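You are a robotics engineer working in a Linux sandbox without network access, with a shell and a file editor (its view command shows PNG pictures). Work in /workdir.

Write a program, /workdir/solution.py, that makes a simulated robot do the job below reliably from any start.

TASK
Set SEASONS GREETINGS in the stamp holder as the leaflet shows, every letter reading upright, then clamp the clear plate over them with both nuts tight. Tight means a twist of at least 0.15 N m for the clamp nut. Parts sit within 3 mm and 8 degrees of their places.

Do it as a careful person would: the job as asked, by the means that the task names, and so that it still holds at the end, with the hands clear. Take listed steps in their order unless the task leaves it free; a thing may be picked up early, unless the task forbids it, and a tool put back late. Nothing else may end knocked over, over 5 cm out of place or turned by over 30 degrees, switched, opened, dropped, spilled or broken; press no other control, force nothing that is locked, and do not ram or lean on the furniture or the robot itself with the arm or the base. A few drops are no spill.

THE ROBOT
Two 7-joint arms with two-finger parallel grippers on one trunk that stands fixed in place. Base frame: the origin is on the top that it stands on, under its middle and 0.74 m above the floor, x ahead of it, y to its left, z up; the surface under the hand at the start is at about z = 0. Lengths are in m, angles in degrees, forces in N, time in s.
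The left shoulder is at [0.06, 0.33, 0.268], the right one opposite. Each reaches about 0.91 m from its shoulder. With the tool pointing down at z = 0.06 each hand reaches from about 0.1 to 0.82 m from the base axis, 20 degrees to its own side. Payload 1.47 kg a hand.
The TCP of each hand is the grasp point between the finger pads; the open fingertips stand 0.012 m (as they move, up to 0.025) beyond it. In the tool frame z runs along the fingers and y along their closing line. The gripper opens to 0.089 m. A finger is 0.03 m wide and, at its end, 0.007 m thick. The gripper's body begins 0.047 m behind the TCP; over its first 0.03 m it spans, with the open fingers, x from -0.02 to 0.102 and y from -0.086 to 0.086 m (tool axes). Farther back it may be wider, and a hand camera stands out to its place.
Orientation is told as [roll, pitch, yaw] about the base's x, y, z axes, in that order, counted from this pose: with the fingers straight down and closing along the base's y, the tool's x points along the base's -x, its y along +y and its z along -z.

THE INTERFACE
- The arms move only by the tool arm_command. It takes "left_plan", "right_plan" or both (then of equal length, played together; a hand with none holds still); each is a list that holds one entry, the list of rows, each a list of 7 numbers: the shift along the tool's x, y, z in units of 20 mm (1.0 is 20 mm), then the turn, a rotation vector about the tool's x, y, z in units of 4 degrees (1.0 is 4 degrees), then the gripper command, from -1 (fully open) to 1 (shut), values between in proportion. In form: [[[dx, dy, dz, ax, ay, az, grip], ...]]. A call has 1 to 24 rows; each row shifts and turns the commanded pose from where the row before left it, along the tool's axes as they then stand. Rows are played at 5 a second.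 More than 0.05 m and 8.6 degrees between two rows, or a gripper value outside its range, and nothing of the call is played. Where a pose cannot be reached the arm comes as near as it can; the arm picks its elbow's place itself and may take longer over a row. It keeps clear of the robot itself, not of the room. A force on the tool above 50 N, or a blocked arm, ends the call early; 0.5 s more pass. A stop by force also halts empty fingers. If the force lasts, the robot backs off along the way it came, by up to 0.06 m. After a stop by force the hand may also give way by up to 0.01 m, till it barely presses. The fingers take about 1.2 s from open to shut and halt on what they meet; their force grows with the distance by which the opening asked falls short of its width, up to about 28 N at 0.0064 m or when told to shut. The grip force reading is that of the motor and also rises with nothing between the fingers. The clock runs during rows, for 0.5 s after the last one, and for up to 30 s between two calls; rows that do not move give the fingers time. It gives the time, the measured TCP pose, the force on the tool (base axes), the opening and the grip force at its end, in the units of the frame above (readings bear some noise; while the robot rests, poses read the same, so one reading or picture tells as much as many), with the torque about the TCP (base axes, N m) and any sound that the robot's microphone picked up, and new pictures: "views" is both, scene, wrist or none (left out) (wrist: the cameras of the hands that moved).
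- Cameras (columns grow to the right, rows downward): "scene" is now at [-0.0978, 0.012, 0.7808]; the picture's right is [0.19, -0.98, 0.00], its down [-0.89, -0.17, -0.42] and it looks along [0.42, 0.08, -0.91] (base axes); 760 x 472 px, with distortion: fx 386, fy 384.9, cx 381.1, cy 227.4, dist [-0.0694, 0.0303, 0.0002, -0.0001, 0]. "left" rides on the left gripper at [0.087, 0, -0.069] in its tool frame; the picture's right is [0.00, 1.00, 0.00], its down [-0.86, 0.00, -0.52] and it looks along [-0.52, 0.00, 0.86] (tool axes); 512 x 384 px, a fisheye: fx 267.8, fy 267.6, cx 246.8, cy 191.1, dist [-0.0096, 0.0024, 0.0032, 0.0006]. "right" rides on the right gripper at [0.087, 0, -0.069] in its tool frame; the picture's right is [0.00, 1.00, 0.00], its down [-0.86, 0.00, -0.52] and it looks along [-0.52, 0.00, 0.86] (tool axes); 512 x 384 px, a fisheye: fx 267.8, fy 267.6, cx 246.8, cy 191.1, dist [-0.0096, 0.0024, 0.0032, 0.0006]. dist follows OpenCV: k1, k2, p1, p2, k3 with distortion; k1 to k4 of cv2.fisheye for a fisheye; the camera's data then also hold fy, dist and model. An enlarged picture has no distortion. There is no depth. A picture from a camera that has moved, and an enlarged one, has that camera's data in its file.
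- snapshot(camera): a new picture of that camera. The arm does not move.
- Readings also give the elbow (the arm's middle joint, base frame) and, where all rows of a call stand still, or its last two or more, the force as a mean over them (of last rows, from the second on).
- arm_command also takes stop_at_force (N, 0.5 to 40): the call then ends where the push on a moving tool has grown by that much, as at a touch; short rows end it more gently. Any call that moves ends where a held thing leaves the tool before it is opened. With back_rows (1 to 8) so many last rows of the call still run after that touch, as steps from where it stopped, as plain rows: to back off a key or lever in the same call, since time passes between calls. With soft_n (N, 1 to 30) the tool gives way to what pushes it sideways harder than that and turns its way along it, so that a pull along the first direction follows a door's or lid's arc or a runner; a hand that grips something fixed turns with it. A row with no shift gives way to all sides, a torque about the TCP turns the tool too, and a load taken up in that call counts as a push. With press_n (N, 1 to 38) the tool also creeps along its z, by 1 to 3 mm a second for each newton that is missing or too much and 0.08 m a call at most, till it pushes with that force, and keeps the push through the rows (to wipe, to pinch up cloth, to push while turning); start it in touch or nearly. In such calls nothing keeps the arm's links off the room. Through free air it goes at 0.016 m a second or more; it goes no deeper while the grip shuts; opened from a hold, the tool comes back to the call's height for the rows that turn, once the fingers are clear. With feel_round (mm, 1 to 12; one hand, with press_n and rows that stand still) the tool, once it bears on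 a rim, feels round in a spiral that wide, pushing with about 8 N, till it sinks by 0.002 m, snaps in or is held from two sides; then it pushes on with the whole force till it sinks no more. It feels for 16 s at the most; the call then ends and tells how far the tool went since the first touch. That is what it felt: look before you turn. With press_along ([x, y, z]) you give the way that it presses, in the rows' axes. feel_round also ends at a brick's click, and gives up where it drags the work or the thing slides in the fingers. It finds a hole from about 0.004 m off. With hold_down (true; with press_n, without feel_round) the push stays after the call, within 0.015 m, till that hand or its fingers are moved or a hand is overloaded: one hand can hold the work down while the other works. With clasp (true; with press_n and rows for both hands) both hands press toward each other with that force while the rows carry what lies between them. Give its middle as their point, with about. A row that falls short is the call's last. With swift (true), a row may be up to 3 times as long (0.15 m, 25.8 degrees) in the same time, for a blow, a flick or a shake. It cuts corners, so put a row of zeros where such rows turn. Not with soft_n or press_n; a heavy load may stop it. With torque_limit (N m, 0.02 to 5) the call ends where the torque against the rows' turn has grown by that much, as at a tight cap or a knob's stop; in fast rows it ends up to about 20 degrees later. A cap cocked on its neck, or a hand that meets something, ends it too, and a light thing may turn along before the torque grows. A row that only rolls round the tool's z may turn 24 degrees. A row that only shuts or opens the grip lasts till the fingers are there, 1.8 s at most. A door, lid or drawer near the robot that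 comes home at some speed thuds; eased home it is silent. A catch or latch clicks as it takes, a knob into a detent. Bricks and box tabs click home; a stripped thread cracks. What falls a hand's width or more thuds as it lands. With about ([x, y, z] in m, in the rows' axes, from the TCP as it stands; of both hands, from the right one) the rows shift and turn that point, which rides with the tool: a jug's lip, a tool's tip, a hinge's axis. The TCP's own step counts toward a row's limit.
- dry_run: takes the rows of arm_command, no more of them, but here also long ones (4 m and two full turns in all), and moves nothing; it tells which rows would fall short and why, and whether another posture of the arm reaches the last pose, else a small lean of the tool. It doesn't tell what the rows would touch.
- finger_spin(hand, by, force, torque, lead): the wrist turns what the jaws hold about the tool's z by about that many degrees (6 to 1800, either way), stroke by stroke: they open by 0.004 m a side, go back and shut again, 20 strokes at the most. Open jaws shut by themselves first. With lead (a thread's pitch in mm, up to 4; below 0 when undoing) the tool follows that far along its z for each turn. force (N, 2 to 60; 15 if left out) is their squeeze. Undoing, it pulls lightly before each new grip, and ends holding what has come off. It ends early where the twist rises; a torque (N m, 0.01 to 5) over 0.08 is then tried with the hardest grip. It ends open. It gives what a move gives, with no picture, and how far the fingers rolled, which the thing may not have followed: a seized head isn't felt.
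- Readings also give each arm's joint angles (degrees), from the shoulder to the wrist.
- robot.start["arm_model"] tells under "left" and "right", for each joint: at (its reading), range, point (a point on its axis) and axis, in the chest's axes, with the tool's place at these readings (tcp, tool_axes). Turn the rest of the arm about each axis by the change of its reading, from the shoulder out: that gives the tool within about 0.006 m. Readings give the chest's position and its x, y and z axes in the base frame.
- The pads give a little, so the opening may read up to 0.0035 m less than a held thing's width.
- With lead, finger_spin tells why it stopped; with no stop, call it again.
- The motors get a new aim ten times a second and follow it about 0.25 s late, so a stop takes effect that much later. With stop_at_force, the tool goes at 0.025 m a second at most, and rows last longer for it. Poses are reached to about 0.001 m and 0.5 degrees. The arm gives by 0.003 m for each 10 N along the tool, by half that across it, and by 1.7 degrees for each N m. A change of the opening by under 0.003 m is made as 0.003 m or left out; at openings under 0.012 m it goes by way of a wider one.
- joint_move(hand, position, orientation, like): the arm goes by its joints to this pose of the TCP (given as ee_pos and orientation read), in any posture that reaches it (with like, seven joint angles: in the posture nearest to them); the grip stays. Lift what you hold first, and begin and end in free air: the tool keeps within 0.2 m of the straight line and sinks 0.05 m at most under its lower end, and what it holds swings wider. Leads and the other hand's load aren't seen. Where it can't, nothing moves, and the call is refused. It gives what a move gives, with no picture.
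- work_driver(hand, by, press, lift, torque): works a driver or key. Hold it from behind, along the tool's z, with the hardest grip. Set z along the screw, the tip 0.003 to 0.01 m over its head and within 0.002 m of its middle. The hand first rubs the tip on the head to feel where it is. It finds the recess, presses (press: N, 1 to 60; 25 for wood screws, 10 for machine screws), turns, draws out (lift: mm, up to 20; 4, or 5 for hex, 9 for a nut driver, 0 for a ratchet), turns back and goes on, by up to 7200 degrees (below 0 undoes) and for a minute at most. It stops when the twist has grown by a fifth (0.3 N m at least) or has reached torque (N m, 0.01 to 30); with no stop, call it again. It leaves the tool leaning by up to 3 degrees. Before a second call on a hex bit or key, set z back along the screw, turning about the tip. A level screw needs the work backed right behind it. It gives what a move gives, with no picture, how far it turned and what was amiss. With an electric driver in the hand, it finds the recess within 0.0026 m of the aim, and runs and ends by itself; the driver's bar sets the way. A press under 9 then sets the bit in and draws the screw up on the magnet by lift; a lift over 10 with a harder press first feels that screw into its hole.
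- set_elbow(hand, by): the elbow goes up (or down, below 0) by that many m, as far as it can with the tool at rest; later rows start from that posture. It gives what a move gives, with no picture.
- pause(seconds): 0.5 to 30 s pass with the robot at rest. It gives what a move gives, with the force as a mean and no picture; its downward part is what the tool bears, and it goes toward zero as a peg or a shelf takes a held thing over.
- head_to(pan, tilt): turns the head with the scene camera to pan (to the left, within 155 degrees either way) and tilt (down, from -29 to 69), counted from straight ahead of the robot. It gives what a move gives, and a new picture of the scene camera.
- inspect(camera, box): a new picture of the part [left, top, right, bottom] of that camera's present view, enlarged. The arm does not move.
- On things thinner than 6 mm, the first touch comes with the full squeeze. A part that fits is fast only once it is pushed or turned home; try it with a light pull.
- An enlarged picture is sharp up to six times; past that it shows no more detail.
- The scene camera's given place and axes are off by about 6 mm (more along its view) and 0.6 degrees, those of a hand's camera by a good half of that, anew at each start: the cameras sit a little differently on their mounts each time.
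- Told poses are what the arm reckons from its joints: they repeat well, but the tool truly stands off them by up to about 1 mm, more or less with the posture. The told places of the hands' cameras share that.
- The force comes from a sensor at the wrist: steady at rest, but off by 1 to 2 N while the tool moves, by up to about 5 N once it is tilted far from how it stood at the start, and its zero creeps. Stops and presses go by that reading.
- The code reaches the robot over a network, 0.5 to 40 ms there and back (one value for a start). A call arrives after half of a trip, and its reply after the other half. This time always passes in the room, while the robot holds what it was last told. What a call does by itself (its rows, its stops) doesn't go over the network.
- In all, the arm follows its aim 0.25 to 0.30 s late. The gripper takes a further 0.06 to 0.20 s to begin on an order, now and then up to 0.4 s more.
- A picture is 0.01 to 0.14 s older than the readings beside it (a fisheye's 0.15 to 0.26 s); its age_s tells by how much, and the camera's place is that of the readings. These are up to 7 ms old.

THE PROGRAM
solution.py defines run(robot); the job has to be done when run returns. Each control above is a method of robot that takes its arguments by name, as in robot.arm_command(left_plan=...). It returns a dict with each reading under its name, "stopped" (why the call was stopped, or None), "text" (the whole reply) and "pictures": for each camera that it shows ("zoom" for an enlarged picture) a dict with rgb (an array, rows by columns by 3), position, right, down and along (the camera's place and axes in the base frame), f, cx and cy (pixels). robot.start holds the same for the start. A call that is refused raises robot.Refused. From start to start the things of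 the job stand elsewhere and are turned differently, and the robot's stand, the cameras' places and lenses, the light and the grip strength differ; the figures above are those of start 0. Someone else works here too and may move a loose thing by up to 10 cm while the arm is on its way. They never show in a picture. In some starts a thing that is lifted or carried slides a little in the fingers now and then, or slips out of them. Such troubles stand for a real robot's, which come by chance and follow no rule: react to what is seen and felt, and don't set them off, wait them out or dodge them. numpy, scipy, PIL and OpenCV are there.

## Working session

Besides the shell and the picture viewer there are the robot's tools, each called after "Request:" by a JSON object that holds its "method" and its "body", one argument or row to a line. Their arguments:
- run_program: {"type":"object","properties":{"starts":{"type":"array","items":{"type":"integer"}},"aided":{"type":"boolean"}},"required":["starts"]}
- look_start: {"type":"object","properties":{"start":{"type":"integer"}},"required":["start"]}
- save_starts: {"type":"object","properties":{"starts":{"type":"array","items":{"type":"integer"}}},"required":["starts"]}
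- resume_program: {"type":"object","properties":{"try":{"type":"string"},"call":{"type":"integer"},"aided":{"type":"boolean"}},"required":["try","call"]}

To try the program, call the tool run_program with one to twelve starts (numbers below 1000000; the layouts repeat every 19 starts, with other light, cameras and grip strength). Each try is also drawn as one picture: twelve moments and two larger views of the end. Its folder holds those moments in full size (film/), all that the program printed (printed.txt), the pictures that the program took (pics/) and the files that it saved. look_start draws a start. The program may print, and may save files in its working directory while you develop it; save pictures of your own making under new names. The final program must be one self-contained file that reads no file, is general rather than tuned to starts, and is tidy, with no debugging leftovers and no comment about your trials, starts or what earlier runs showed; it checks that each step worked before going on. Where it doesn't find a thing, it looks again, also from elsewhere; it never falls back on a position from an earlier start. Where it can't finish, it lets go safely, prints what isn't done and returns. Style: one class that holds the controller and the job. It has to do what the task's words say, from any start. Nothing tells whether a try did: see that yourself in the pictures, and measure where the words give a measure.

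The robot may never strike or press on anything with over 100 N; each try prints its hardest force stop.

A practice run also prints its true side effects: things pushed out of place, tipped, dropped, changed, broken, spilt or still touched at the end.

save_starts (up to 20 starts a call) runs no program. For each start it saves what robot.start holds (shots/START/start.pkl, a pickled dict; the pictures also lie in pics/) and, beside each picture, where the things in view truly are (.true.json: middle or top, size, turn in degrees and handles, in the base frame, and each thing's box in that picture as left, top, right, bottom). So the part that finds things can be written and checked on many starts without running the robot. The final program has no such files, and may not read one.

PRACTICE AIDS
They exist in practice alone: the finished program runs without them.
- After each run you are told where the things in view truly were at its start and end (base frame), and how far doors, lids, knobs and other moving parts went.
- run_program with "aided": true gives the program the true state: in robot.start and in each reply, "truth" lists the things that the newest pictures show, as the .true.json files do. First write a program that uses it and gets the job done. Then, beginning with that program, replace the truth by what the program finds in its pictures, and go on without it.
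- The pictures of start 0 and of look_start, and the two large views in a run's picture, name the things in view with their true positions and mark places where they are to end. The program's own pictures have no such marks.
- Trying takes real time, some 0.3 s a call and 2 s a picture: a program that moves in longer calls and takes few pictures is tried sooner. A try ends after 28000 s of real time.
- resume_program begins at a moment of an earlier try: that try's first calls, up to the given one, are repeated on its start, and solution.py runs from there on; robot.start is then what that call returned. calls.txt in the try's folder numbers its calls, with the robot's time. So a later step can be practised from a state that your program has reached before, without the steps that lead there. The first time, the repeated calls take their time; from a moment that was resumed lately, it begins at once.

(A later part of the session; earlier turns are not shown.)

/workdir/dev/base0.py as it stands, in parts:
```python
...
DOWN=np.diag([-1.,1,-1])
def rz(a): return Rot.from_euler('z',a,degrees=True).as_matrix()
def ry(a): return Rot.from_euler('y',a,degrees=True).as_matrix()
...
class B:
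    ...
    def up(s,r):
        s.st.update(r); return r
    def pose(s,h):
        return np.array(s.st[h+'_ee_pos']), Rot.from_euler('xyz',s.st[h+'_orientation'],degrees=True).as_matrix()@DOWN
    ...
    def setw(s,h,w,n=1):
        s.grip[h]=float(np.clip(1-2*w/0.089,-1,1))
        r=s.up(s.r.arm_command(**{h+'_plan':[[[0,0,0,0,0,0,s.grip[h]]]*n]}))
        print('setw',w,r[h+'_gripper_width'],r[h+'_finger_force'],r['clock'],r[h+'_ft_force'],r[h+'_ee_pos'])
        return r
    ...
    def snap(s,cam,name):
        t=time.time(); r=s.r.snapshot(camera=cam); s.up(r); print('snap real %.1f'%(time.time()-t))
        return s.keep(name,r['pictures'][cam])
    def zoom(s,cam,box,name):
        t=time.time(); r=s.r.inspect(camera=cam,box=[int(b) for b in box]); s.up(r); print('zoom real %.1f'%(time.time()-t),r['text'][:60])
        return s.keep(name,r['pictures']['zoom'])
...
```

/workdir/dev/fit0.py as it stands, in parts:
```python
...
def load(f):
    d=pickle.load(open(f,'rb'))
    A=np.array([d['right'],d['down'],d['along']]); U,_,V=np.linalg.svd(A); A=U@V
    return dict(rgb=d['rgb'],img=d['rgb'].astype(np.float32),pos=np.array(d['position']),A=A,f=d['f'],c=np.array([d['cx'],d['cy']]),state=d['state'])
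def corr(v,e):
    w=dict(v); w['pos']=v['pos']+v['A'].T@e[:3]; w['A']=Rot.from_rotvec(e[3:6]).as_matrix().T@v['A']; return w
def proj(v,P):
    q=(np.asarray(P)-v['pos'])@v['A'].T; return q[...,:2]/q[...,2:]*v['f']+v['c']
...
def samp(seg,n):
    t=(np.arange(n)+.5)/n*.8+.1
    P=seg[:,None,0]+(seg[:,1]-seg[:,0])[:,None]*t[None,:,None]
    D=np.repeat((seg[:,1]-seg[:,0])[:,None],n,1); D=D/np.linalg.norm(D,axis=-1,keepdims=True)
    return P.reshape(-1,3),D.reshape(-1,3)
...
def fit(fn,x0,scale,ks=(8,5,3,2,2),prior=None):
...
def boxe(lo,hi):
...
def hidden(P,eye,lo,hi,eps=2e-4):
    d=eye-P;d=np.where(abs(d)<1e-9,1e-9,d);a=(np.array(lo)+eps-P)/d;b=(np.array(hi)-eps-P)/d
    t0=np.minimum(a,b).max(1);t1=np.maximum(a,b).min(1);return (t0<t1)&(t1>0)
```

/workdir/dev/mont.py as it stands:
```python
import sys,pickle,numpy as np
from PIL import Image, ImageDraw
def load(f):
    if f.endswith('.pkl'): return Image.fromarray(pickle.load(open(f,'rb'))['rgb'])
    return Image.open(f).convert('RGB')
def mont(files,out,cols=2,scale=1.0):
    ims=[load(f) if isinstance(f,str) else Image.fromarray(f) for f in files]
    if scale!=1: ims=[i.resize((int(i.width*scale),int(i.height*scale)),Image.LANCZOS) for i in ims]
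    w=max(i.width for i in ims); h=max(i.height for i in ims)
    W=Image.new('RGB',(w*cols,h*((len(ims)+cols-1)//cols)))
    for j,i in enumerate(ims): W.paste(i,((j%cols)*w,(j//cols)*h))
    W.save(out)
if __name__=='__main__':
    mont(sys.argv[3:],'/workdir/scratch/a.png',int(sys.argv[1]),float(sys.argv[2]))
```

View /workdir/scratch/a.png

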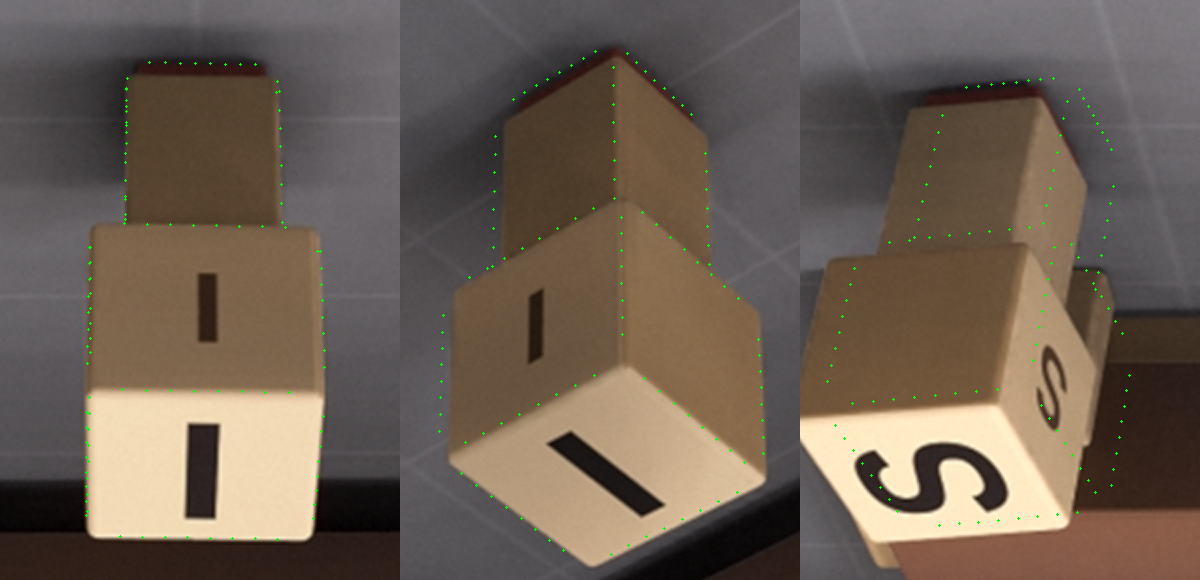

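```bash
cd /workdir; cat > dev/m3.py <<'E'
import sys;sys.path.insert(0,'/workdir/dev')
from fit0 import *
from mont import mont
np.set_printoptions(precision=5,suppress=True,linewidth=160)
d='/workdir/runs/004_start0/'
E=np.load('/workdir/scratch/E_right.npy')
def pegfn(v):
  def fn(x):
    R=Rot.from_euler('z',x[3]).as_matrix();t=x[:3]
    hw=0.016;hh,sw,tot,tw,tt=x[4:9]
    B=[([-hw/2,-hw/2,-hh],[hw/2,hw/2,0]),([-sw/2,-sw/2,-tot],[sw/2,sw/2,-hh])]
    S=np.concatenate([boxe(*b)[0] for b in B]);P,D=samp(S,12)
    eye=R.T@(v['pos']-t);m=~(hidden(P,eye,*B[0],1e-5)|hidden(P,eye,*B[1],1e-5))
    m&=~((abs(P[:,2]+hh)<1e-6)&(abs(P[:,:2]).max(1)<sw/2+1e-4))
    return [(v,P@R.T+t,D@R.T,m)]
  return fn
for nm,idx,x0 in(('pegI',range(5),[0.259,-0.03,0.045,-0.017]),('pegS',[0,1,2,3,4],[0.28,-0.101,0.045,np.radians(7)]),('pegR',[0,1,2],[0.423,-0.043,0.045,np.radians(-5)])):
    for i in idx:
        v=corr(load(d+nm+'%d.pkl'%i),E)
        f=pegfn(v);x,e,n=fit(f,x0+[0.016,0.0114,0.034,0.01,0.001],[1e-3]*9,ks=(16,12,8,5,3,2),prior=np.array([.01,.01,.1,.1,.5,.5,.5,1,1]));print(nm,i,x[:7],round(e,2),n)
# triangulations by hand
def L(n): return corr(load(d+n+'.pkl'),E)
E
python3 dev/m3.py
cat > dev/kin0.py <<'E'
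import numpy as np, pickle
from scipy.spatial.transform import Rotation as Rot
def fk(m,q):
    R=np.eye(3);t=np.zeros(3);pts=[];axs=[]
    for p,a,at,qi in zip(m['point'],m['axis'],m['at'],q):
        p=np.array(p);a=np.array(a)/np.linalg.norm(a)
        pts.append(R@p+t);axs.append(R@a)
        Q=Rot.from_rotvec(a*np.radians(qi-at)).as_matrix()
        t=t+R@(p-Q@p);R=R@Q
    return R@np.array(m['tcp'])+t,R@np.array(m['tool_axes']).T,np.array(pts),np.array(axs)
if __name__=='__main__':
    np.set_printoptions(precision=4,suppress=True,linewidth=160)
    for s in (0,14):
      d=pickle.load(open(f'/workdir/shots/{s}/start.pkl','rb'))
      for h in('left','right'):
        p,R,pts,axs=fk(d['arm_model'][h],np.zeros(7));print(h,p,R.ravel());print(np.c_[pts,axs])
    for s in range(19):
      d=pickle.load(open(f'/workdir/shots/{s}/start.pkl','rb'))
      print(s,d['left_joint angles'],d['right_joint angles'],d['left_ee_pos'],d['right_ee_pos'],d['pictures']['scene']['position'],d['pictures']['scene']['f'],d['pictures']['left']['f'],d['head pan, tilt'])
E
python3 dev/kin0.py
```

```text
pegI 0 [ 0.25124 -0.02945  0.05311 -0.02549  0.01522  0.01116  0.0324 ] 0.2 131
pegI 1 [ 0.25536 -0.02567  0.05111 -0.02223  0.01557  0.01096  0.0332 ] 0.28 173
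pegI 2 [ 0.25921 -0.02138  0.05313 -0.01919  0.01508  0.01097  0.03249] 0.18 127
pegI 3 [ 0.2636  -0.02595  0.05056 -0.01414  0.01546  0.01088  0.03316] 0.36 173
pegI 4 [ 0.2559  -0.03516  0.05017 -0.03425  0.01562  0.01098  0.03325] 0.33 172
pegS 0 [ 0.29979 -0.10834  0.03183  0.01342  0.016    0.01621  0.03625] 0.54 94
pegS 1 [ 0.27788 -0.09894  0.04992  0.11779  0.01545  0.01103  0.03313] 0.31 173
pegS 2 [ 0.28022 -0.09132  0.04959  0.11851  0.01096  0.01114  0.02819] 0.29 129
pegS 3 [ 0.28451 -0.09195  0.05079  0.12671  0.01559  0.0107   0.03327] 0.27 93
pegS 4 [ 0.27595 -0.10501  0.05187  0.13091  0.01522  0.00994  0.03366] 0.18 86
pegR 0 [ 0.42179 -0.04916  0.05118 -0.10146  0.01549  0.01094  0.03299] 0.29 166
pegR 1 [ 0.41999 -0.04767  0.05049 -0.10927  0.0156   0.01101  0.0332 ] 0.29 171
pegR 2 [ 0.41638 -0.04363  0.05258 -0.08215  0.01519  0.0111   0.03262] 0.16 163
left [-0.041   0.33    0.8822] [-1.     -0.0002 -0.0001  0.0002 -1.     -0.     -0.0001 -0.      1.    ]
[[ 0.06    0.33    0.      0.      0.     -1.    ]
 [ 0.06    0.33    0.      0.0001  1.      0.    ]
 [ 0.06    0.33    0.2931  0.      0.     -1.    ]
 [ 0.1125  0.33    0.2931  0.      1.     -0.    ]
 [ 0.0351  0.33    0.6355  0.0001  0.     -1.    ]
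 [ 0.0351  0.33    0.6355  0.0001  1.      0.    ]
 [-0.041   0.33    0.7325  0.0001  0.     -1.    ]]
right [-0.0411 -0.3301  0.8824] [-1.      0.0001 -0.0001 -0.0001 -1.     -0.     -0.0001 -0.      1.    ]
[[ 0.06   -0.33    0.      0.      0.      1.    ]
 [ 0.06   -0.33    0.     -0.0001  1.      0.    ]
 [ 0.06   -0.33    0.293   0.     -0.      1.    ]
 [ 0.1125 -0.33    0.293  -0.      1.      0.    ]
 [ 0.0349 -0.33    0.6356 -0.     -0.0001  1.    ]
 [ 0.0349 -0.33    0.6356 -0.      1.      0.    ]
 [-0.041  -0.33    0.7326 -0.0001 -0.      1.    ]]
left [-0.0409  0.33    0.8822] [-1.      0.0003 -0.0001 -0.0003 -1.      0.     -0.0001  0.      1.    ]
[[ 0.06    0.33    0.      0.      0.     -1.    ]
 [ 0.06    0.33    0.     -0.      1.      0.    ]
 [ 0.06    0.33    0.293  -0.      0.     -1.    ]
 [ 0.1125  0.33    0.2931 -0.0001  1.     -0.    ]
 [ 0.0351  0.33    0.6355  0.0001 -0.0001 -1.    ]
 [ 0.0351  0.33    0.6355 -0.0003  1.     -0.0001]
 [-0.0409  0.33    0.7324  0.0001 -0.     -1.    ]]
right [-0.0408 -0.3301  0.8824] [-1.      0.0001  0.0002 -0.0001 -1.      0.      0.0002  0.      1.    ]
[[ 0.06   -0.33    0.      0.      0.      1.    ]
 [ 0.06   -0.33    0.      0.      1.      0.    ]
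 [ 0.06   -0.33    0.293   0.0001 -0.      1.    ]
 [ 0.1126 -0.33    0.293  -0.      1.     -0.0001]
 [ 0.0352 -0.3301  0.6355  0.0001  0.0001  1.    ]
 [ 0.0352 -0.3301  0.6355 -0.0001  1.     -0.0001]
 [-0.0408 -0.3301  0.7326  0.0002  0.      1.    ]]
0 [37.6, -20.5, -16.2, 130.3, -6.0, 69.5, -155.4] [79.8, -33.2, -46.7, 122.5, -23.8, 82.4, -138.5] [0.414, 0.2066, 0.2655] [0.4136, -0.207, 0.3111] [-0.0978  0.012   0.7808] 386.0 267.8 [11.0, 64.9]
1 [36.0, -26.2, -16.2, 125.9, -7.3, 79.6, -157.2] [58.4, -24.5, -20.5, 117.6, -8.4, 85.7, -139.7] [0.3973, 0.2365, 0.3193] [0.3654, -0.1403, 0.3588] [-0.0926  0.0134  0.7857] 390.9 267.8 [11.3, 60.6]
2 [22.9, -4.3, 1.8, 116.1, 0.1, 68.1, -155.3] [79.0, -33.8, -47.9, 126.8, -24.9, 78.5, -138.3] [0.472, 0.1407, 0.2619] [0.4124, -0.21, 0.2848] [-0.0944 -0.0131  0.784 ] 377.2 267.8 [-11.2, 62.1]
3 [67.7, -41.4, -39.4, 128.6, -24.9, 86.1, -142.2] [63.3, -23.4, -24.6, 122.9, -9.7, 78.7, -137.6] [0.3826, 0.2605, 0.3144] [0.3708, -0.1261, 0.3171] [-0.0924  0.0164  0.7865] 360.6 267.8 [13.6, 60.0]
4 [26.6, 2.5, 8.5, 109.4, -0.4, 68.1, -144.7] [66.4, -53.8, -36.4, 129.6, -28.9, 97.1, -141.0] [0.4599, 0.0511, 0.256] [0.3443, -0.3092, 0.3382] [-0.0934  0.0045  0.7838] 413.7 267.8 [3.9, 62.3]
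5 [37.8, -33.3, -19.4, 122.8, -10.5, 89.1, -158.4] [83.4, -17.4, -51.4, 120.8, -14.3, 70.9, -141.9] [0.3711, 0.2761, 0.3634] [0.4396, -0.1438, 0.2691] [-0.0954  0.001   0.7819] 364.3 267.8 [1.0, 63.9]
6 [61.1, -23.3, -22.3, 117.6, -8.7, 84.2, -138.6] [52.3, -27.9, -30.5, 133.6, -14.4, 71.5, -150.6] [0.3695, 0.1301, 0.3511] [0.4008, -0.2308, 0.2638] [-0.0914  0.0009  0.7855] 359.0 267.8 [0.7, 60.8]
7 [39.2, -17.2, -14.9, 121.1, -4.5, 75.6, -153.9] [82.3, -25.0, -50.9, 124.6, -20.1, 72.8, -139.7] [0.4252, 0.1832, 0.3055] [0.429, -0.1735, 0.269] [-0.0967 -0.0002  0.7808] 312.5 267.8 [-0.1, 64.9]
8 [70.1, -46.1, -41.5, 131.5, -28.7, 86.8, -139.6] [53.1, -9.2, -24.1, 120.5, -4.0, 68.0, -149.3] [0.3759, 0.2706, 0.3016] [0.4436, -0.1315, 0.2613] [-0.0934  0.0044  0.7838] 394.5 267.8 [3.8, 62.3]
9 [43.6, -27.2, -21.7, 122.8, -9.7, 82.8, -154.7] [83.4, -18.1, -50.2, 117.0, -14.4, 75.4, -141.7] [0.3979, 0.2363, 0.3375] [0.4394, -0.145, 0.2953] [-0.0918 -0.0018  0.7851] 372.1 267.8 [-1.4, 61.1]
10 [74.5, -38.6, -46.2, 131.9, -27.4, 78.3, -138.6] [6.4, 10.0, 24.5, 97.7, -4.3, 73.2, -148.2] [0.3987, 0.2353, 0.2713] [0.5202, -0.0768, 0.2767] [-0.0939  0.0192  0.7858] 357.7 267.8 [16.3, 60.6]
11 [37.5, -15.3, -0.8, 116.5, -0.2, 78.8, -143.1] [54.6, -37.9, -30.1, 123.6, -17.9, 90.2, -150.1] [0.3811, 0.0914, 0.3272] [0.3725, -0.2743, 0.3558] [-0.0991  0.0117  0.7799] 332.2 267.8 [10.9, 65.8]
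12 [38.4, -19.4, -15.7, 126.3, -5.4, 72.4, -154.8] [52.6, -23.4, -29.7, 131.8, -12.2, 69.2, -150.6] [0.4187, 0.1971, 0.2848] [0.4119, -0.2118, 0.2575] [-0.0951  0.0019  0.7822] 397.8 267.8 [1.7, 63.7]
13 [49.4, -17.4, -11.7, 119.5, -3.6, 77.6, -141.1] [59.9, -21.0, -32.7, 122.4, -11.5, 75.8, -148.2] [0.3783, 0.1011, 0.318] [0.4233, -0.1874, 0.3006] [-0.0905  0.0151  0.788 ] 307.2 267.8 [12.3, 58.8]
14 [35.4, -10.0, 4.2, 112.9, 0.8, 77.0, -140.4] [-90.6, -69.7, 50.7, 129.3, 48.4, 103.9, 127.5] [0.3878, 0.0538, 0.3175] [0.3907, -0.346, 0.2863] [-0.0976  0.0008  0.78  ] 330.3 267.8 [0.8, 65.6]
15 [39.3, -15.6, -14.6, 121.6, -4.0, 73.6, -153.4] [52.8, -22.3, -29.3, 130.7, -11.4, 69.5, -150.4] [0.4293, 0.1741, 0.294] [0.4145, -0.2058, 0.2601] [-0.0953  0.0135  0.7833] 371.8 267.8 [11.8, 62.7]
16 [61.2, -31.7, -23.7, 122.4, -12.2, 87.1, -138.6] [61.5, -25.9, -23.5, 123.3, -10.2, 80.8, -138.3] [0.3516, 0.1731, 0.3542] [0.3652, -0.1407, 0.3266] [-0.0938  0.0124  0.7844] 328.5 267.8 [10.6, 61.8]
17 [81.9, -43.3, -46.6, 124.5, -30.0, 88.5, -134.8] [43.4, -13.5, -4.9, 113.4, -1.1, 80.0, -141.2] [0.3975, 0.2378, 0.3184] [0.3839, -0.0786, 0.3357] [-0.0963  0.0176  0.7832] 364.6 267.8 [15.4, 62.8]
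18 [42.0, -11.3, -15.2, 123.1, -3.2, 67.9, -151.7] [65.9, -23.6, -38.8, 127.2, -15.3, 72.2, -145.8] [0.4375, 0.1498, 0.2613] [0.4202, -0.1935, 0.2728] [-0.0947 -0.0015  0.7824] 354.5 267.8 [-1.3, 63.4]
```

```bash
cd /workdir; cat > dev/m4.py <<'E'
import pickle,numpy as np,cv2
np.set_printoptions(precision=3,suppress=True,linewidth=160)
def hit(s,u,z=0):
    p=pickle.load(open(f'/workdir/shots/{s}/start.pkl','rb'))['pictures']['scene']
    K=np.array([[p['f'],0,p['cx']],[0,p['fy'],p['cy']],[0,0,1]])
    q=cv2.undistortPoints(np.array([[u]],float),K,p['dist'])[0,0]
    d=q[0]*p['right']+q[1]*p['down']+p['along'];return p['position']+d*(z-p['position'][2])/d[2]
C={0:(663,126),1:(648,138),2:(525,80),3:(637,153),4:(658,93),5:(573,104),6:(595,120),7:(547,118),8:(590,93),9:(552,113),10:(628,165),11:(613,133),12:(590,83),13:(583,177),15:(635,126),16:(597,148),17:(643,149),18:(548,103)}
Hh={0:(419,198),1:(408,199),2:(348,198),3:(413,208),4:(416,192),5:(358,198),6:(380,210),7:(375,200),8:(371,188),9:(347,206),10:(399,208),11:(414,195),12:(361,176),13:(396,225),15:(403,194),16:(396,204),17:(412,193),18:(354,187)}
for s in C:
    c=hit(s,C[s]);h=hit(s,Hh[s],0.033);print(s,c[:2],h[:2],(c-h)[:2])
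print('leaf',hit(0,(348,137)),hit(0,(519,165)))
print('mat',[hit(0,u,.01) for u in((298,139),(562,181),(560,291),(263,238))])
print('tub',[hit(0,u,z) for u,z in(((213,146),0),((98,133),0),((202,124),.09),((238,52),.09),((125,41),.09),((77,108),.09))])
print('col',[hit(0,u,z) for u,z in(((399,352),0),((426,352),0),((405,303),.1),((405,303),.25))])
E
python3 dev/m4.py; cd runs/004_start0;  python3 ../../dev/mont.py 3 1 leaf0.pkl leaf1.pkl nut2.pkl plate2.pkl plate4.pkl plate5.pkl
```

```text
0 [ 0.695 -0.594] [0.333 0.01 ] [ 0.362 -0.604]
1 [ 0.761 -0.562] [0.409 0.05 ] [ 0.352 -0.612]
2 [ 0.727 -0.622] [ 0.388 -0.029] [ 0.339 -0.593]
3 [ 0.776 -0.553] [0.404 0.055] [ 0.372 -0.608]
4 [ 0.777 -0.681] [ 0.392 -0.037] [ 0.385 -0.643]
5 [ 0.704 -0.552] [0.349 0.064] [ 0.355 -0.616]
6 [ 0.741 -0.654] [0.379 0.01 ] [ 0.362 -0.664]
7 [ 0.68  -0.566] [0.337 0.016] [ 0.343 -0.582]
8 [ 0.786 -0.527] [0.4  0.06] [ 0.385 -0.587]
9 [ 0.719 -0.53 ] [0.384 0.068] [ 0.335 -0.598]
10 [ 0.732 -0.484] [0.38  0.111] [ 0.352 -0.595]
11 [ 0.692 -0.559] [0.337 0.009] [ 0.355 -0.568]
12 [ 0.753 -0.55 ] [0.403 0.062] [ 0.35  -0.611]
13 [ 0.723 -0.517] [0.374 0.073] [ 0.349 -0.589]
15 [ 0.77  -0.548] [0.383 0.06 ] [ 0.388 -0.608]
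16 [ 0.734 -0.54 ] [0.381 0.06 ] [ 0.353 -0.601]
17 [ 0.727 -0.52 ] [0.386 0.072] [ 0.341 -0.593]
18 [ 0.715 -0.533] [0.396 0.056] [ 0.319 -0.589]
leaf [0.493 0.212 0.   ] [ 0.492 -0.217  0.   ]
mat [array([0.457, 0.33 , 0.01 ]), array([ 0.459, -0.318,  0.01 ]), array([ 0.184, -0.312,  0.01 ]), array([0.182, 0.33 , 0.01 ])]
tub [array([0.404, 0.541, 0.   ]), array([0.389, 0.862, 0.   ]), array([0.401, 0.53 , 0.09 ]), array([0.642, 0.532, 0.09 ]), array([0.632, 0.852, 0.09 ]), array([0.394, 0.855, 0.09 ])]
col [array([ 0.004, -0.004,  0.   ]), array([ 0.014, -0.056,  0.   ]), array([0.077, 0.002, 0.1  ]), array([0.038, 0.004, 0.25 ])]
```

View /workdir/scratch/a.png

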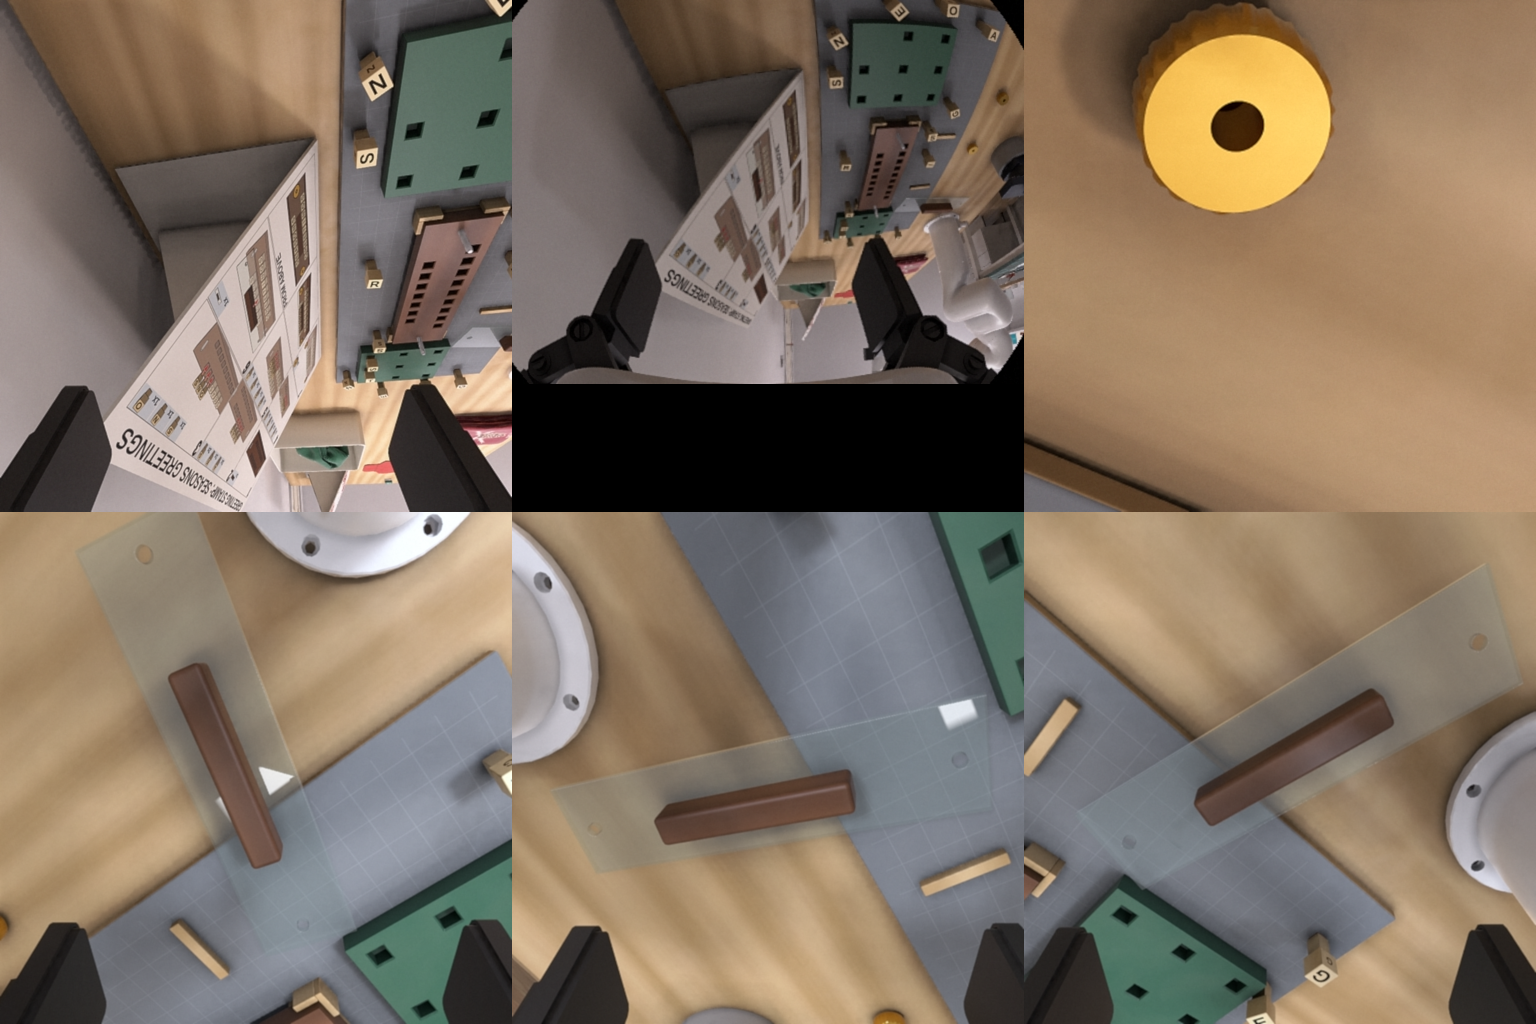

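```bash
cd /workdir; cat >> dev/base0.py <<'E'
    def fk(s,h,q):
        if not hasattr(s,'m'):
            s.m=pickle.load(open('/workdir/shots/0/start.pkl','rb'))['arm_model']
        m=s.m[h];R=np.eye(3);t=np.zeros(3);pts=[];axs=[]
        for p,a,at,qi in zip(m['point'],m['axis'],m['at'],q):
            p=np.array(p);a=np.array(a)/np.linalg.norm(a)
            pts.append(R@p+t);axs.append(R@a)
            Q=cv2.Rodrigues(a*np.radians(qi-at))[0]
            t=t+R@(p-Q@p);R=R@Q
        c=np.array([0,0,0.2678])
        return R@np.array(m['tcp'])+t+c,R@np.array(m['tool_axes']).T,np.array(pts)+c,np.array(axs)
    def ik(s,h,p,R,j3=0):
        sg=-1 if h=='left' else 1;p=np.array(p,float)
        w=p-R[:,2]*0.25;az=np.degrees(np.arctan2(w[1]+sg*0.33,w[0]-0.06))
        yaw=np.degrees(np.arctan2(-R[0,1],R[1,1]))
        q=np.array([sg*az-j3,-10,j3,125,0,60,sg*(az-yaw)-180.]);fr=[0,1,3,4,5,6]
        for i in range(60):
            t,Q,P,A=s.fk(h,q);e=np.r_[p-t,0.3*cv2.Rodrigues(R@Q.T)[0].ravel()]
            if np.linalg.norm(e)<1e-4:break
            J=np.r_[np.cross(A,t-P).T,0.3*A.T][:,fr]
            d=np.degrees(J.T@np.linalg.solve(J@J.T+1e-4*np.eye(6),e));q[fr]+=d*min(1,20/abs(d).max())
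        q[6]=(q[6]+180)%360-180
        return q
    def jm(s,h,p,R,j3=0):
        q=s.ik(h,p,R,j3);t=time.time();c=s.st['clock']
        try:
            r=s.up(s.r.joint_move(hand=h,position=[float(x) for x in p],orientation=[float(x) for x in Rot.from_matrix(R@DOWN).as_euler('xyz',degrees=True)],like=[float(x) for x in q]))
        except s.r.Refused as e:
            print('REFUSED',h,p,np.round(q),e);return None
        pp,Q=s.pose(h)
        print('jm',h,'dt %.1f real %.1f'%(r['clock']-c,time.time()-t),'err',np.round((pp-p)*1e3,1),np.round(np.degrees(Rot.from_matrix(Q@R.T).as_rotvec()),2),'want',np.round(q),'got',np.round(r[h+'_joint angles']),r['stopped'])
        return r
    def szoom(s,pt,half,name):
        p=s.st['scene0'];K=np.array([[p['f'],0,p['cx']],[0,p['fy'],p['cy']],[0,0,1]])
        q=np.array([p['right'],p['down'],p['along']])@(np.array(pt)-p['position'])
        u=cv2.projectPoints(q[None],np.zeros(3),np.zeros(3),K,p['dist'])[0].ravel();k=half*p['f']/q[2]
        return s.zoom('scene',[max(0,u[0]-k*1.6),max(0,u[1]-k),min(760,u[0]+k*1.6),min(472,u[1]+k)],name)
E
cat dev/base0.py > solution.py; cat >> solution.py <<'E'
def run(robot):
    b=B(robot); b.st['scene0']=robot.start['pictures']['scene']
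    r=b.jm('left',[0.33,0.37,0.33],rz(180)@DOWN);print(r['text'])
    b.jm('right',[0.33,-0.36,0.33],rz(180)@DOWN)
    b.snap('scene','sc')
    b.jm('right',[0.34,0.0,0.15],rz(90)@DOWN)
    b.jm('right',[0.34,0.0,0.15],rz(-90)@DOWN)
    b.jm('right',[0.34,-0.2,0.15],rz(-30)@DOWN)
    b.jm('right',[0.34,-0.2,0.17],rz(-30)@DOWN)
    b.jm('right',[0.30,-0.2,0.17],rz(-30)@ry(60)@DOWN)
    b.jm('right',[0.30,-0.2,0.17],rz(90)@ry(60)@DOWN)
    b.setw('right',0.026)
    R=np.array([[0,0,1],[1,0,0],[0,1,0.]]) # x up, z to +y
    R=np.array([[0,1,0],[0,0,1],[1,0,0.]])
    b.jm('right',[0.30,0.05,0.3],ry(-30)@R)
    b.szoom([0.3,-0.02,0.3],0.1,'g0')
    b.setw('right',0.05); b.szoom([0.3,-0.02,0.3],0.1,'g1')
    b.setw('right',0.026);b.szoom([0.3,0.05,0.3],0.045,'g3')
    b.jm('right',[0.30,0.05,0.3],ry(-30)@R@rz(90))
    b.szoom([0.3,-0.02,0.3],0.14,'g2')
    b.jm('right',[0.33,-0.36,0.33],rz(180)@DOWN)
    b.jm('left',[0.25,0.2,0.3],rz(90)@ry(-55)@DOWN@rz(180))
    b.snap('left','col')
    b.jm('left',[0.25,0.2,0.3],rz(-125)@ry(-40)@DOWN)
    b.snap('left','col2')
E
```

```text
(no output)
```

Request:
{"method": "run_program", "body": {
  "starts": [0]
}}

```text
start 0: the program ran to its end; ended at 51 s after 23 calls; force stops 0; side effects: none; picture: runs/005_start0/film.png
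truly, at the start (base frame, m): peg letter s middle [0.399, 0.128, 0.028], turned -3.0 degrees; peg letter e middle [0.293, 0.307, 0.028], turned 160.0 degrees; peg letter a middle [0.233, -0.286, 0.028], turned 174.0 degrees; peg letter s middle [0.405, 0.187, 0.032], turned -90.0 degrees; peg letter o middle [0.306, -0.309, 0.028], turned 4.0 degrees; peg letter n middle [0.442, -0.265, 0.028], turned 29.0 degrees; peg letter s middle [0.445, -0.21, 0.028], turned -90.0 degrees; peg letter g middle [0.231, 0.303, 0.028], turned -90.0 degrees; peg letter r middle [0.423, -0.043, 0.028], turned 175.0 degrees; peg letter e middle [0.374, -0.301, 0.028], turned -45.0 degrees; peg letter e middle [0.371, 0.329, 0.028], turned -65.0 degrees; peg letter t middle [0.405, 0.235, 0.032], turned -180.0 degrees; peg letter i middle [0.259, -0.03, 0.028], turned -91.0 degrees; peg letter n middle [0.441, 0.272, 0.028], turned 37.0 degrees; peg letter g middle [0.254, -0.151, 0.028], turned -65.0 degrees; peg letter s middle [0.28, -0.101, 0.028], turned -173.0 degrees
truly, at the end (base frame, m): peg letter s middle [0.399, 0.128, 0.028], turned -3.0 degrees; peg letter e middle [0.293, 0.307, 0.028], turned 160.0 degrees; peg letter a middle [0.233, -0.286, 0.028], turned 174.0 degrees; peg letter s middle [0.405, 0.187, 0.032], turned -90.0 degrees; peg letter o middle [0.306, -0.309, 0.028], turned 4.0 degrees; peg letter n middle [0.442, -0.265, 0.028], turned 29.0 degrees; peg letter s middle [0.445, -0.21, 0.028], turned -90.0 degrees; peg letter g middle [0.231, 0.303, 0.028], turned -90.0 degrees; peg letter r middle [0.423, -0.043, 0.028], turned 175.0 degrees; peg letter e middle [0.374, -0.301, 0.028], turned -45.0 degrees; peg letter e middle [0.371, 0.329, 0.028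], turned -65.0 degrees; peg letter t middle [0.405, 0.235, 0.032], turned -180.0 degrees; peg letter i middle [0.259, -0.03, 0.028], turned -91.0 degrees; peg letter n middle [0.441, 0.272, 0.028], turned 37.0 degrees; peg letter g middle [0.254, -0.151, 0.028], turned -65.0 degrees; peg letter s middle [0.28, -0.101, 0.028], turned -173.0 degrees
5, 0.5329]
chest position: [-0.0, 0.0001, 0.2678]
chest axes: [[1.0, 0.0, 0.0], [0.0, 1.0, 0.0], [0.0, 0.0, 1.0]]
head pan, tilt: [11.0, 64.9]
jm right dt 3.3 real 1.7 err [-0.1 -0.4 -0.1] [0.1 0.  0. ] want [ -6. -41.   0. 135.  -0.  86.  -6.] got [ -6. -41.  -0. 135.  -0.  86.  -6.] None
snap real 1.4
jm right dt 3.6 real 1.8 err [-0.5  0.5 -0.6] [ 0.   0.1 -0.1] want [ 50.  -1.   0. 132.   0.  49. 140.] got [ 44.  -1.   6. 132.   0.  49. 140.] None
jm right dt 4.3 real 2.0 err [-0.2  0.5 -0.1] [-0.1 -0.2  0.2] want [ 50.  -1.   0. 132.   0.  49. -40.] got [ 43.  -1.   7. 132.  -0.  49. -40.] None
jm right dt 2.4 real 1.6 err [-0.7 -0.7  0.4] [ 0.04 -0.14 -0.3 ] want [  25.  -26.    0.  155.   -0.   51. -125.] got [  26.  -26.   -1.  156.   -1.   50. -124.] None
jm right dt 0.9 real 0.4 err [ 0.5 -0.2  0. ] [-0.01 -0.22 -0.3 ] want [  25.  -28.    0.  153.   -0.   55. -125.] got [  26.  -28.   -1.  154.   -1.   54. -124.] None
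jm right dt 1.6 real 0.8 err [-0.1 -0.2  0.2] [-0.01 -0.22  0.33] want [   2.    7.    0.  129.   28.   98. -158.] got [   7.    7.   -5.  129.   28.   98. -159.] None
jm right dt 6.9 real 3.4 err [-0.3 -0.3 -0.1] [-0.   -0.05 -0.11] want [ 56.   6.   0. 131. -29.  97. 157.] got [ 48.   6.   8. 131. -30.  97. 158.] None
setw 0.026 0.0257 0.1 28.5 [-0.4, 0.5, 0.0] [0.2996, -0.2003, 0.1698]
jm right dt 7.2 real 3.5 err [0.1 0.  0.1] [-0.2   0.1   0.15] want [  34.  -20.    0.  158.  117.   68. -173.] got [  33.  -20.    1.  158.  117.   68. -172.] None
zoom real 1.2 3.55 times; it has an f, cx and cy of its own
setw 0.05 0.0497 0.1 37.1 [0.3, -0.2, 0.0] [0.3001, 0.05, 0.3]
zoom real 0.9 3.55 times; it has an f, cx and cy of its own
setw 0.026 0.0257 0.1 38.4 [0.2, -0.2, 0.2] [0.3001, 0.05, 0.3]
zoom real 0.8 7.98 times; it has an f, cx and cy of its own
jm right dt 2.6 real 1.3 err [-0.1  0.1 -0.2] [ 0.  -0.2  0.1] want [ 34. -20.   0. 158. 117.  68. -83.] got [ 35. -20.  -1. 158. 117.  68. -83.] None
zoom real 1.2 2.54 times; it has an f, cx and cy of its own
jm right dt 3.1 real 1.6 err [ 0.2 -0.4  0.2] [ 0.1 -0.1  0.2] want [ -6. -41.   0. 135.  -0.  86.  -6.] got [ -6. -41.  -0. 135.  -0.  86.  -6.] None
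jm left dt 3.9 real 2.0 err [-0.2  0.2 -0.1] [-0.   0.  -0.1] want [ 62. -13.   0. 127. -25. 115. 152.] got [ 57. -13.   4. 127. -25. 115. 151.] None
snap real 1.8
jm left dt 2.7 real 1.4 err [ 0.2  0.  -0.2] [-0.17 -0.07  0.03] want [ -1. -38.   0. 143.  32. 100.  52.] got [ -2. -38.   0. 143.  32. 100.  52.] None
snap real 1.1
```

```bash
cd /workdir/runs/005_start0; head -3 printed.txt; python3 ../../dev/mont.py 2 1 g0.pkl g3.pkl g2.pkl sc.pkl col.pkl col2.pkl
```

```text
jm left dt 3.7 real 1.8 err [ 0.1  0.2 -0.1] [-0.1  0.   0. ] want [ -8. -41.   0. 135.  -0.  86.  -8.] got [ -9. -40.   0. 135.   0.  86.  -9.] None
clock: 3.7
left_ee_pos: [0.3301, 0.3702, 0.3299]
```

View /workdir/scratch/a.png

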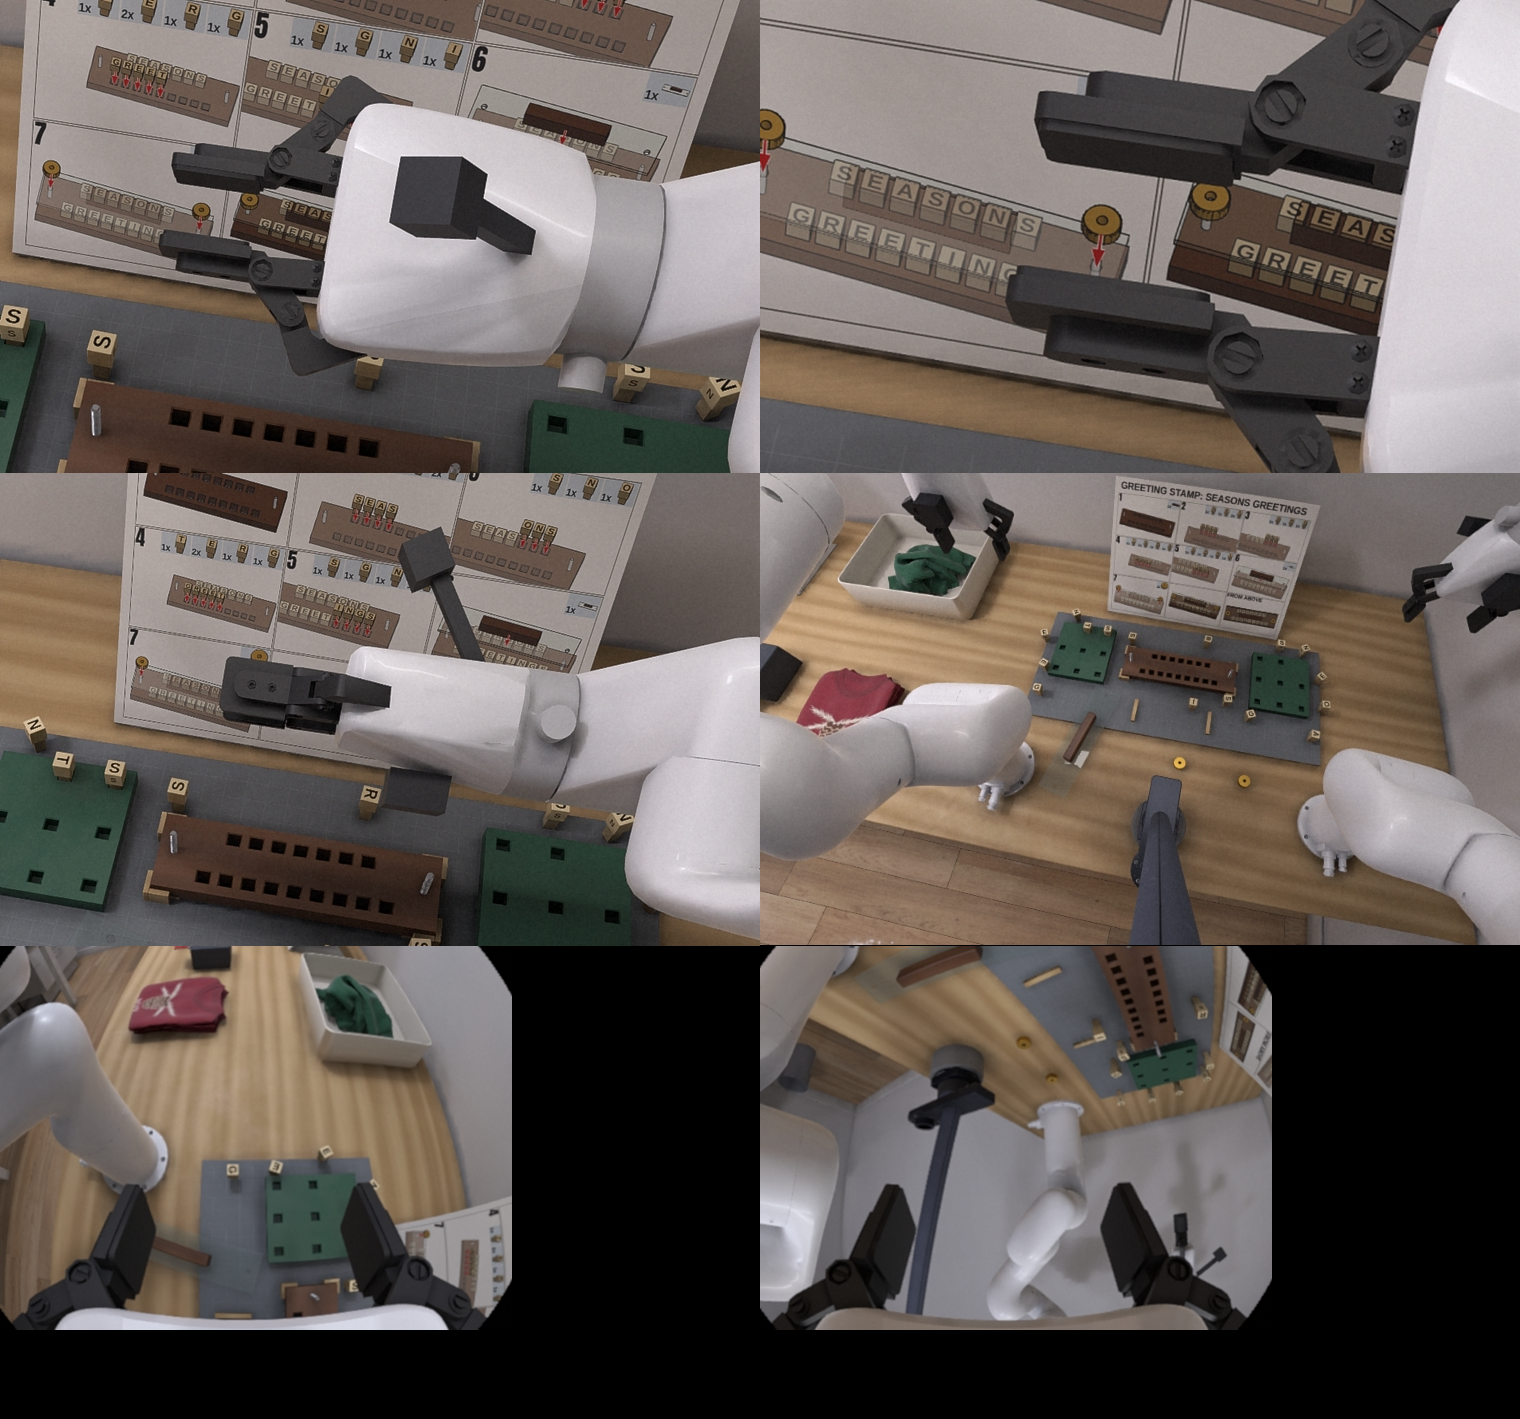

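```bash
cd /workdir; cat > dev/m5.py <<'E'
import sys;sys.path.insert(0,'/workdir/dev')
from fit0 import *
from mont import mont
DOWN=np.diag([-1.,1,-1])
d='/workdir/runs/005_start0/'
def ortho(n,ax,rz,ru,res,step,off=0):
    v=load(d+n+'.pkl');s=v['state'];p=np.array(s['right_ee_pos']);R=Rot.from_euler('xyz',s['right_orientation'],degrees=True).as_matrix()@DOWN
    print(n,'eye in tool',R.T@(v['pos']-p))
    Z,U=np.meshgrid(np.arange(rz[0],rz[1],-res),np.arange(ru[0],ru[1],res));P=np.zeros(Z.shape+(3,));P[...,2]=Z;P[...,ax]=U;P[...,1-ax]=off
    m=proj(v,P@R.T+p).astype(np.float32);im=cv2.remap(v['rgb'],m[...,0],m[...,1],cv2.INTER_CUBIC)
    im=(255*(im/255.)**.6).astype(np.uint8)
    for z in np.arange(np.ceil(rz[1]/step)*step,rz[0],step):
        c=int((rz[0]-z)/res);im[::4,min(c,im.shape[1]-1)]=(255,0,0);cv2.putText(im,'%d'%round(z*1e3),(c,10),0,.35,(0,0,255))
    for u in np.arange(np.ceil(ru[0]/step)*step,ru[1],step):
        c=int((u-ru[0])/res);im[min(c,im.shape[0]-1),::4]=(255,0,0);cv2.putText(im,'%d'%round(u*1e3),(0,c),0,.35,(0,0,255))
    return im
mont([ortho('g0',1,(.05,-.25),(-.11,.11),.0004,.02),ortho('g2',0,(.05,-.25),(-.09,.13),.0004,.02),ortho('g3',1,(.04,-.06),(-.045,.045),.00015,.01,0.012),ortho('g1',1,(.05,-.25),(-.11,.11),.0004,.02)],'/workdir/scratch/a.png',2)
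E
python3 dev/m5.py
```

```text
g0 eye in tool [ 0.61499821 -0.10547049 -0.03865332]
g2 eye in tool [-0.10182644 -0.61580036 -0.03740582]
g3 eye in tool [ 0.6150849  -0.10542064 -0.03865367]
g1 eye in tool [ 0.6150849  -0.10542064 -0.03865367]
```

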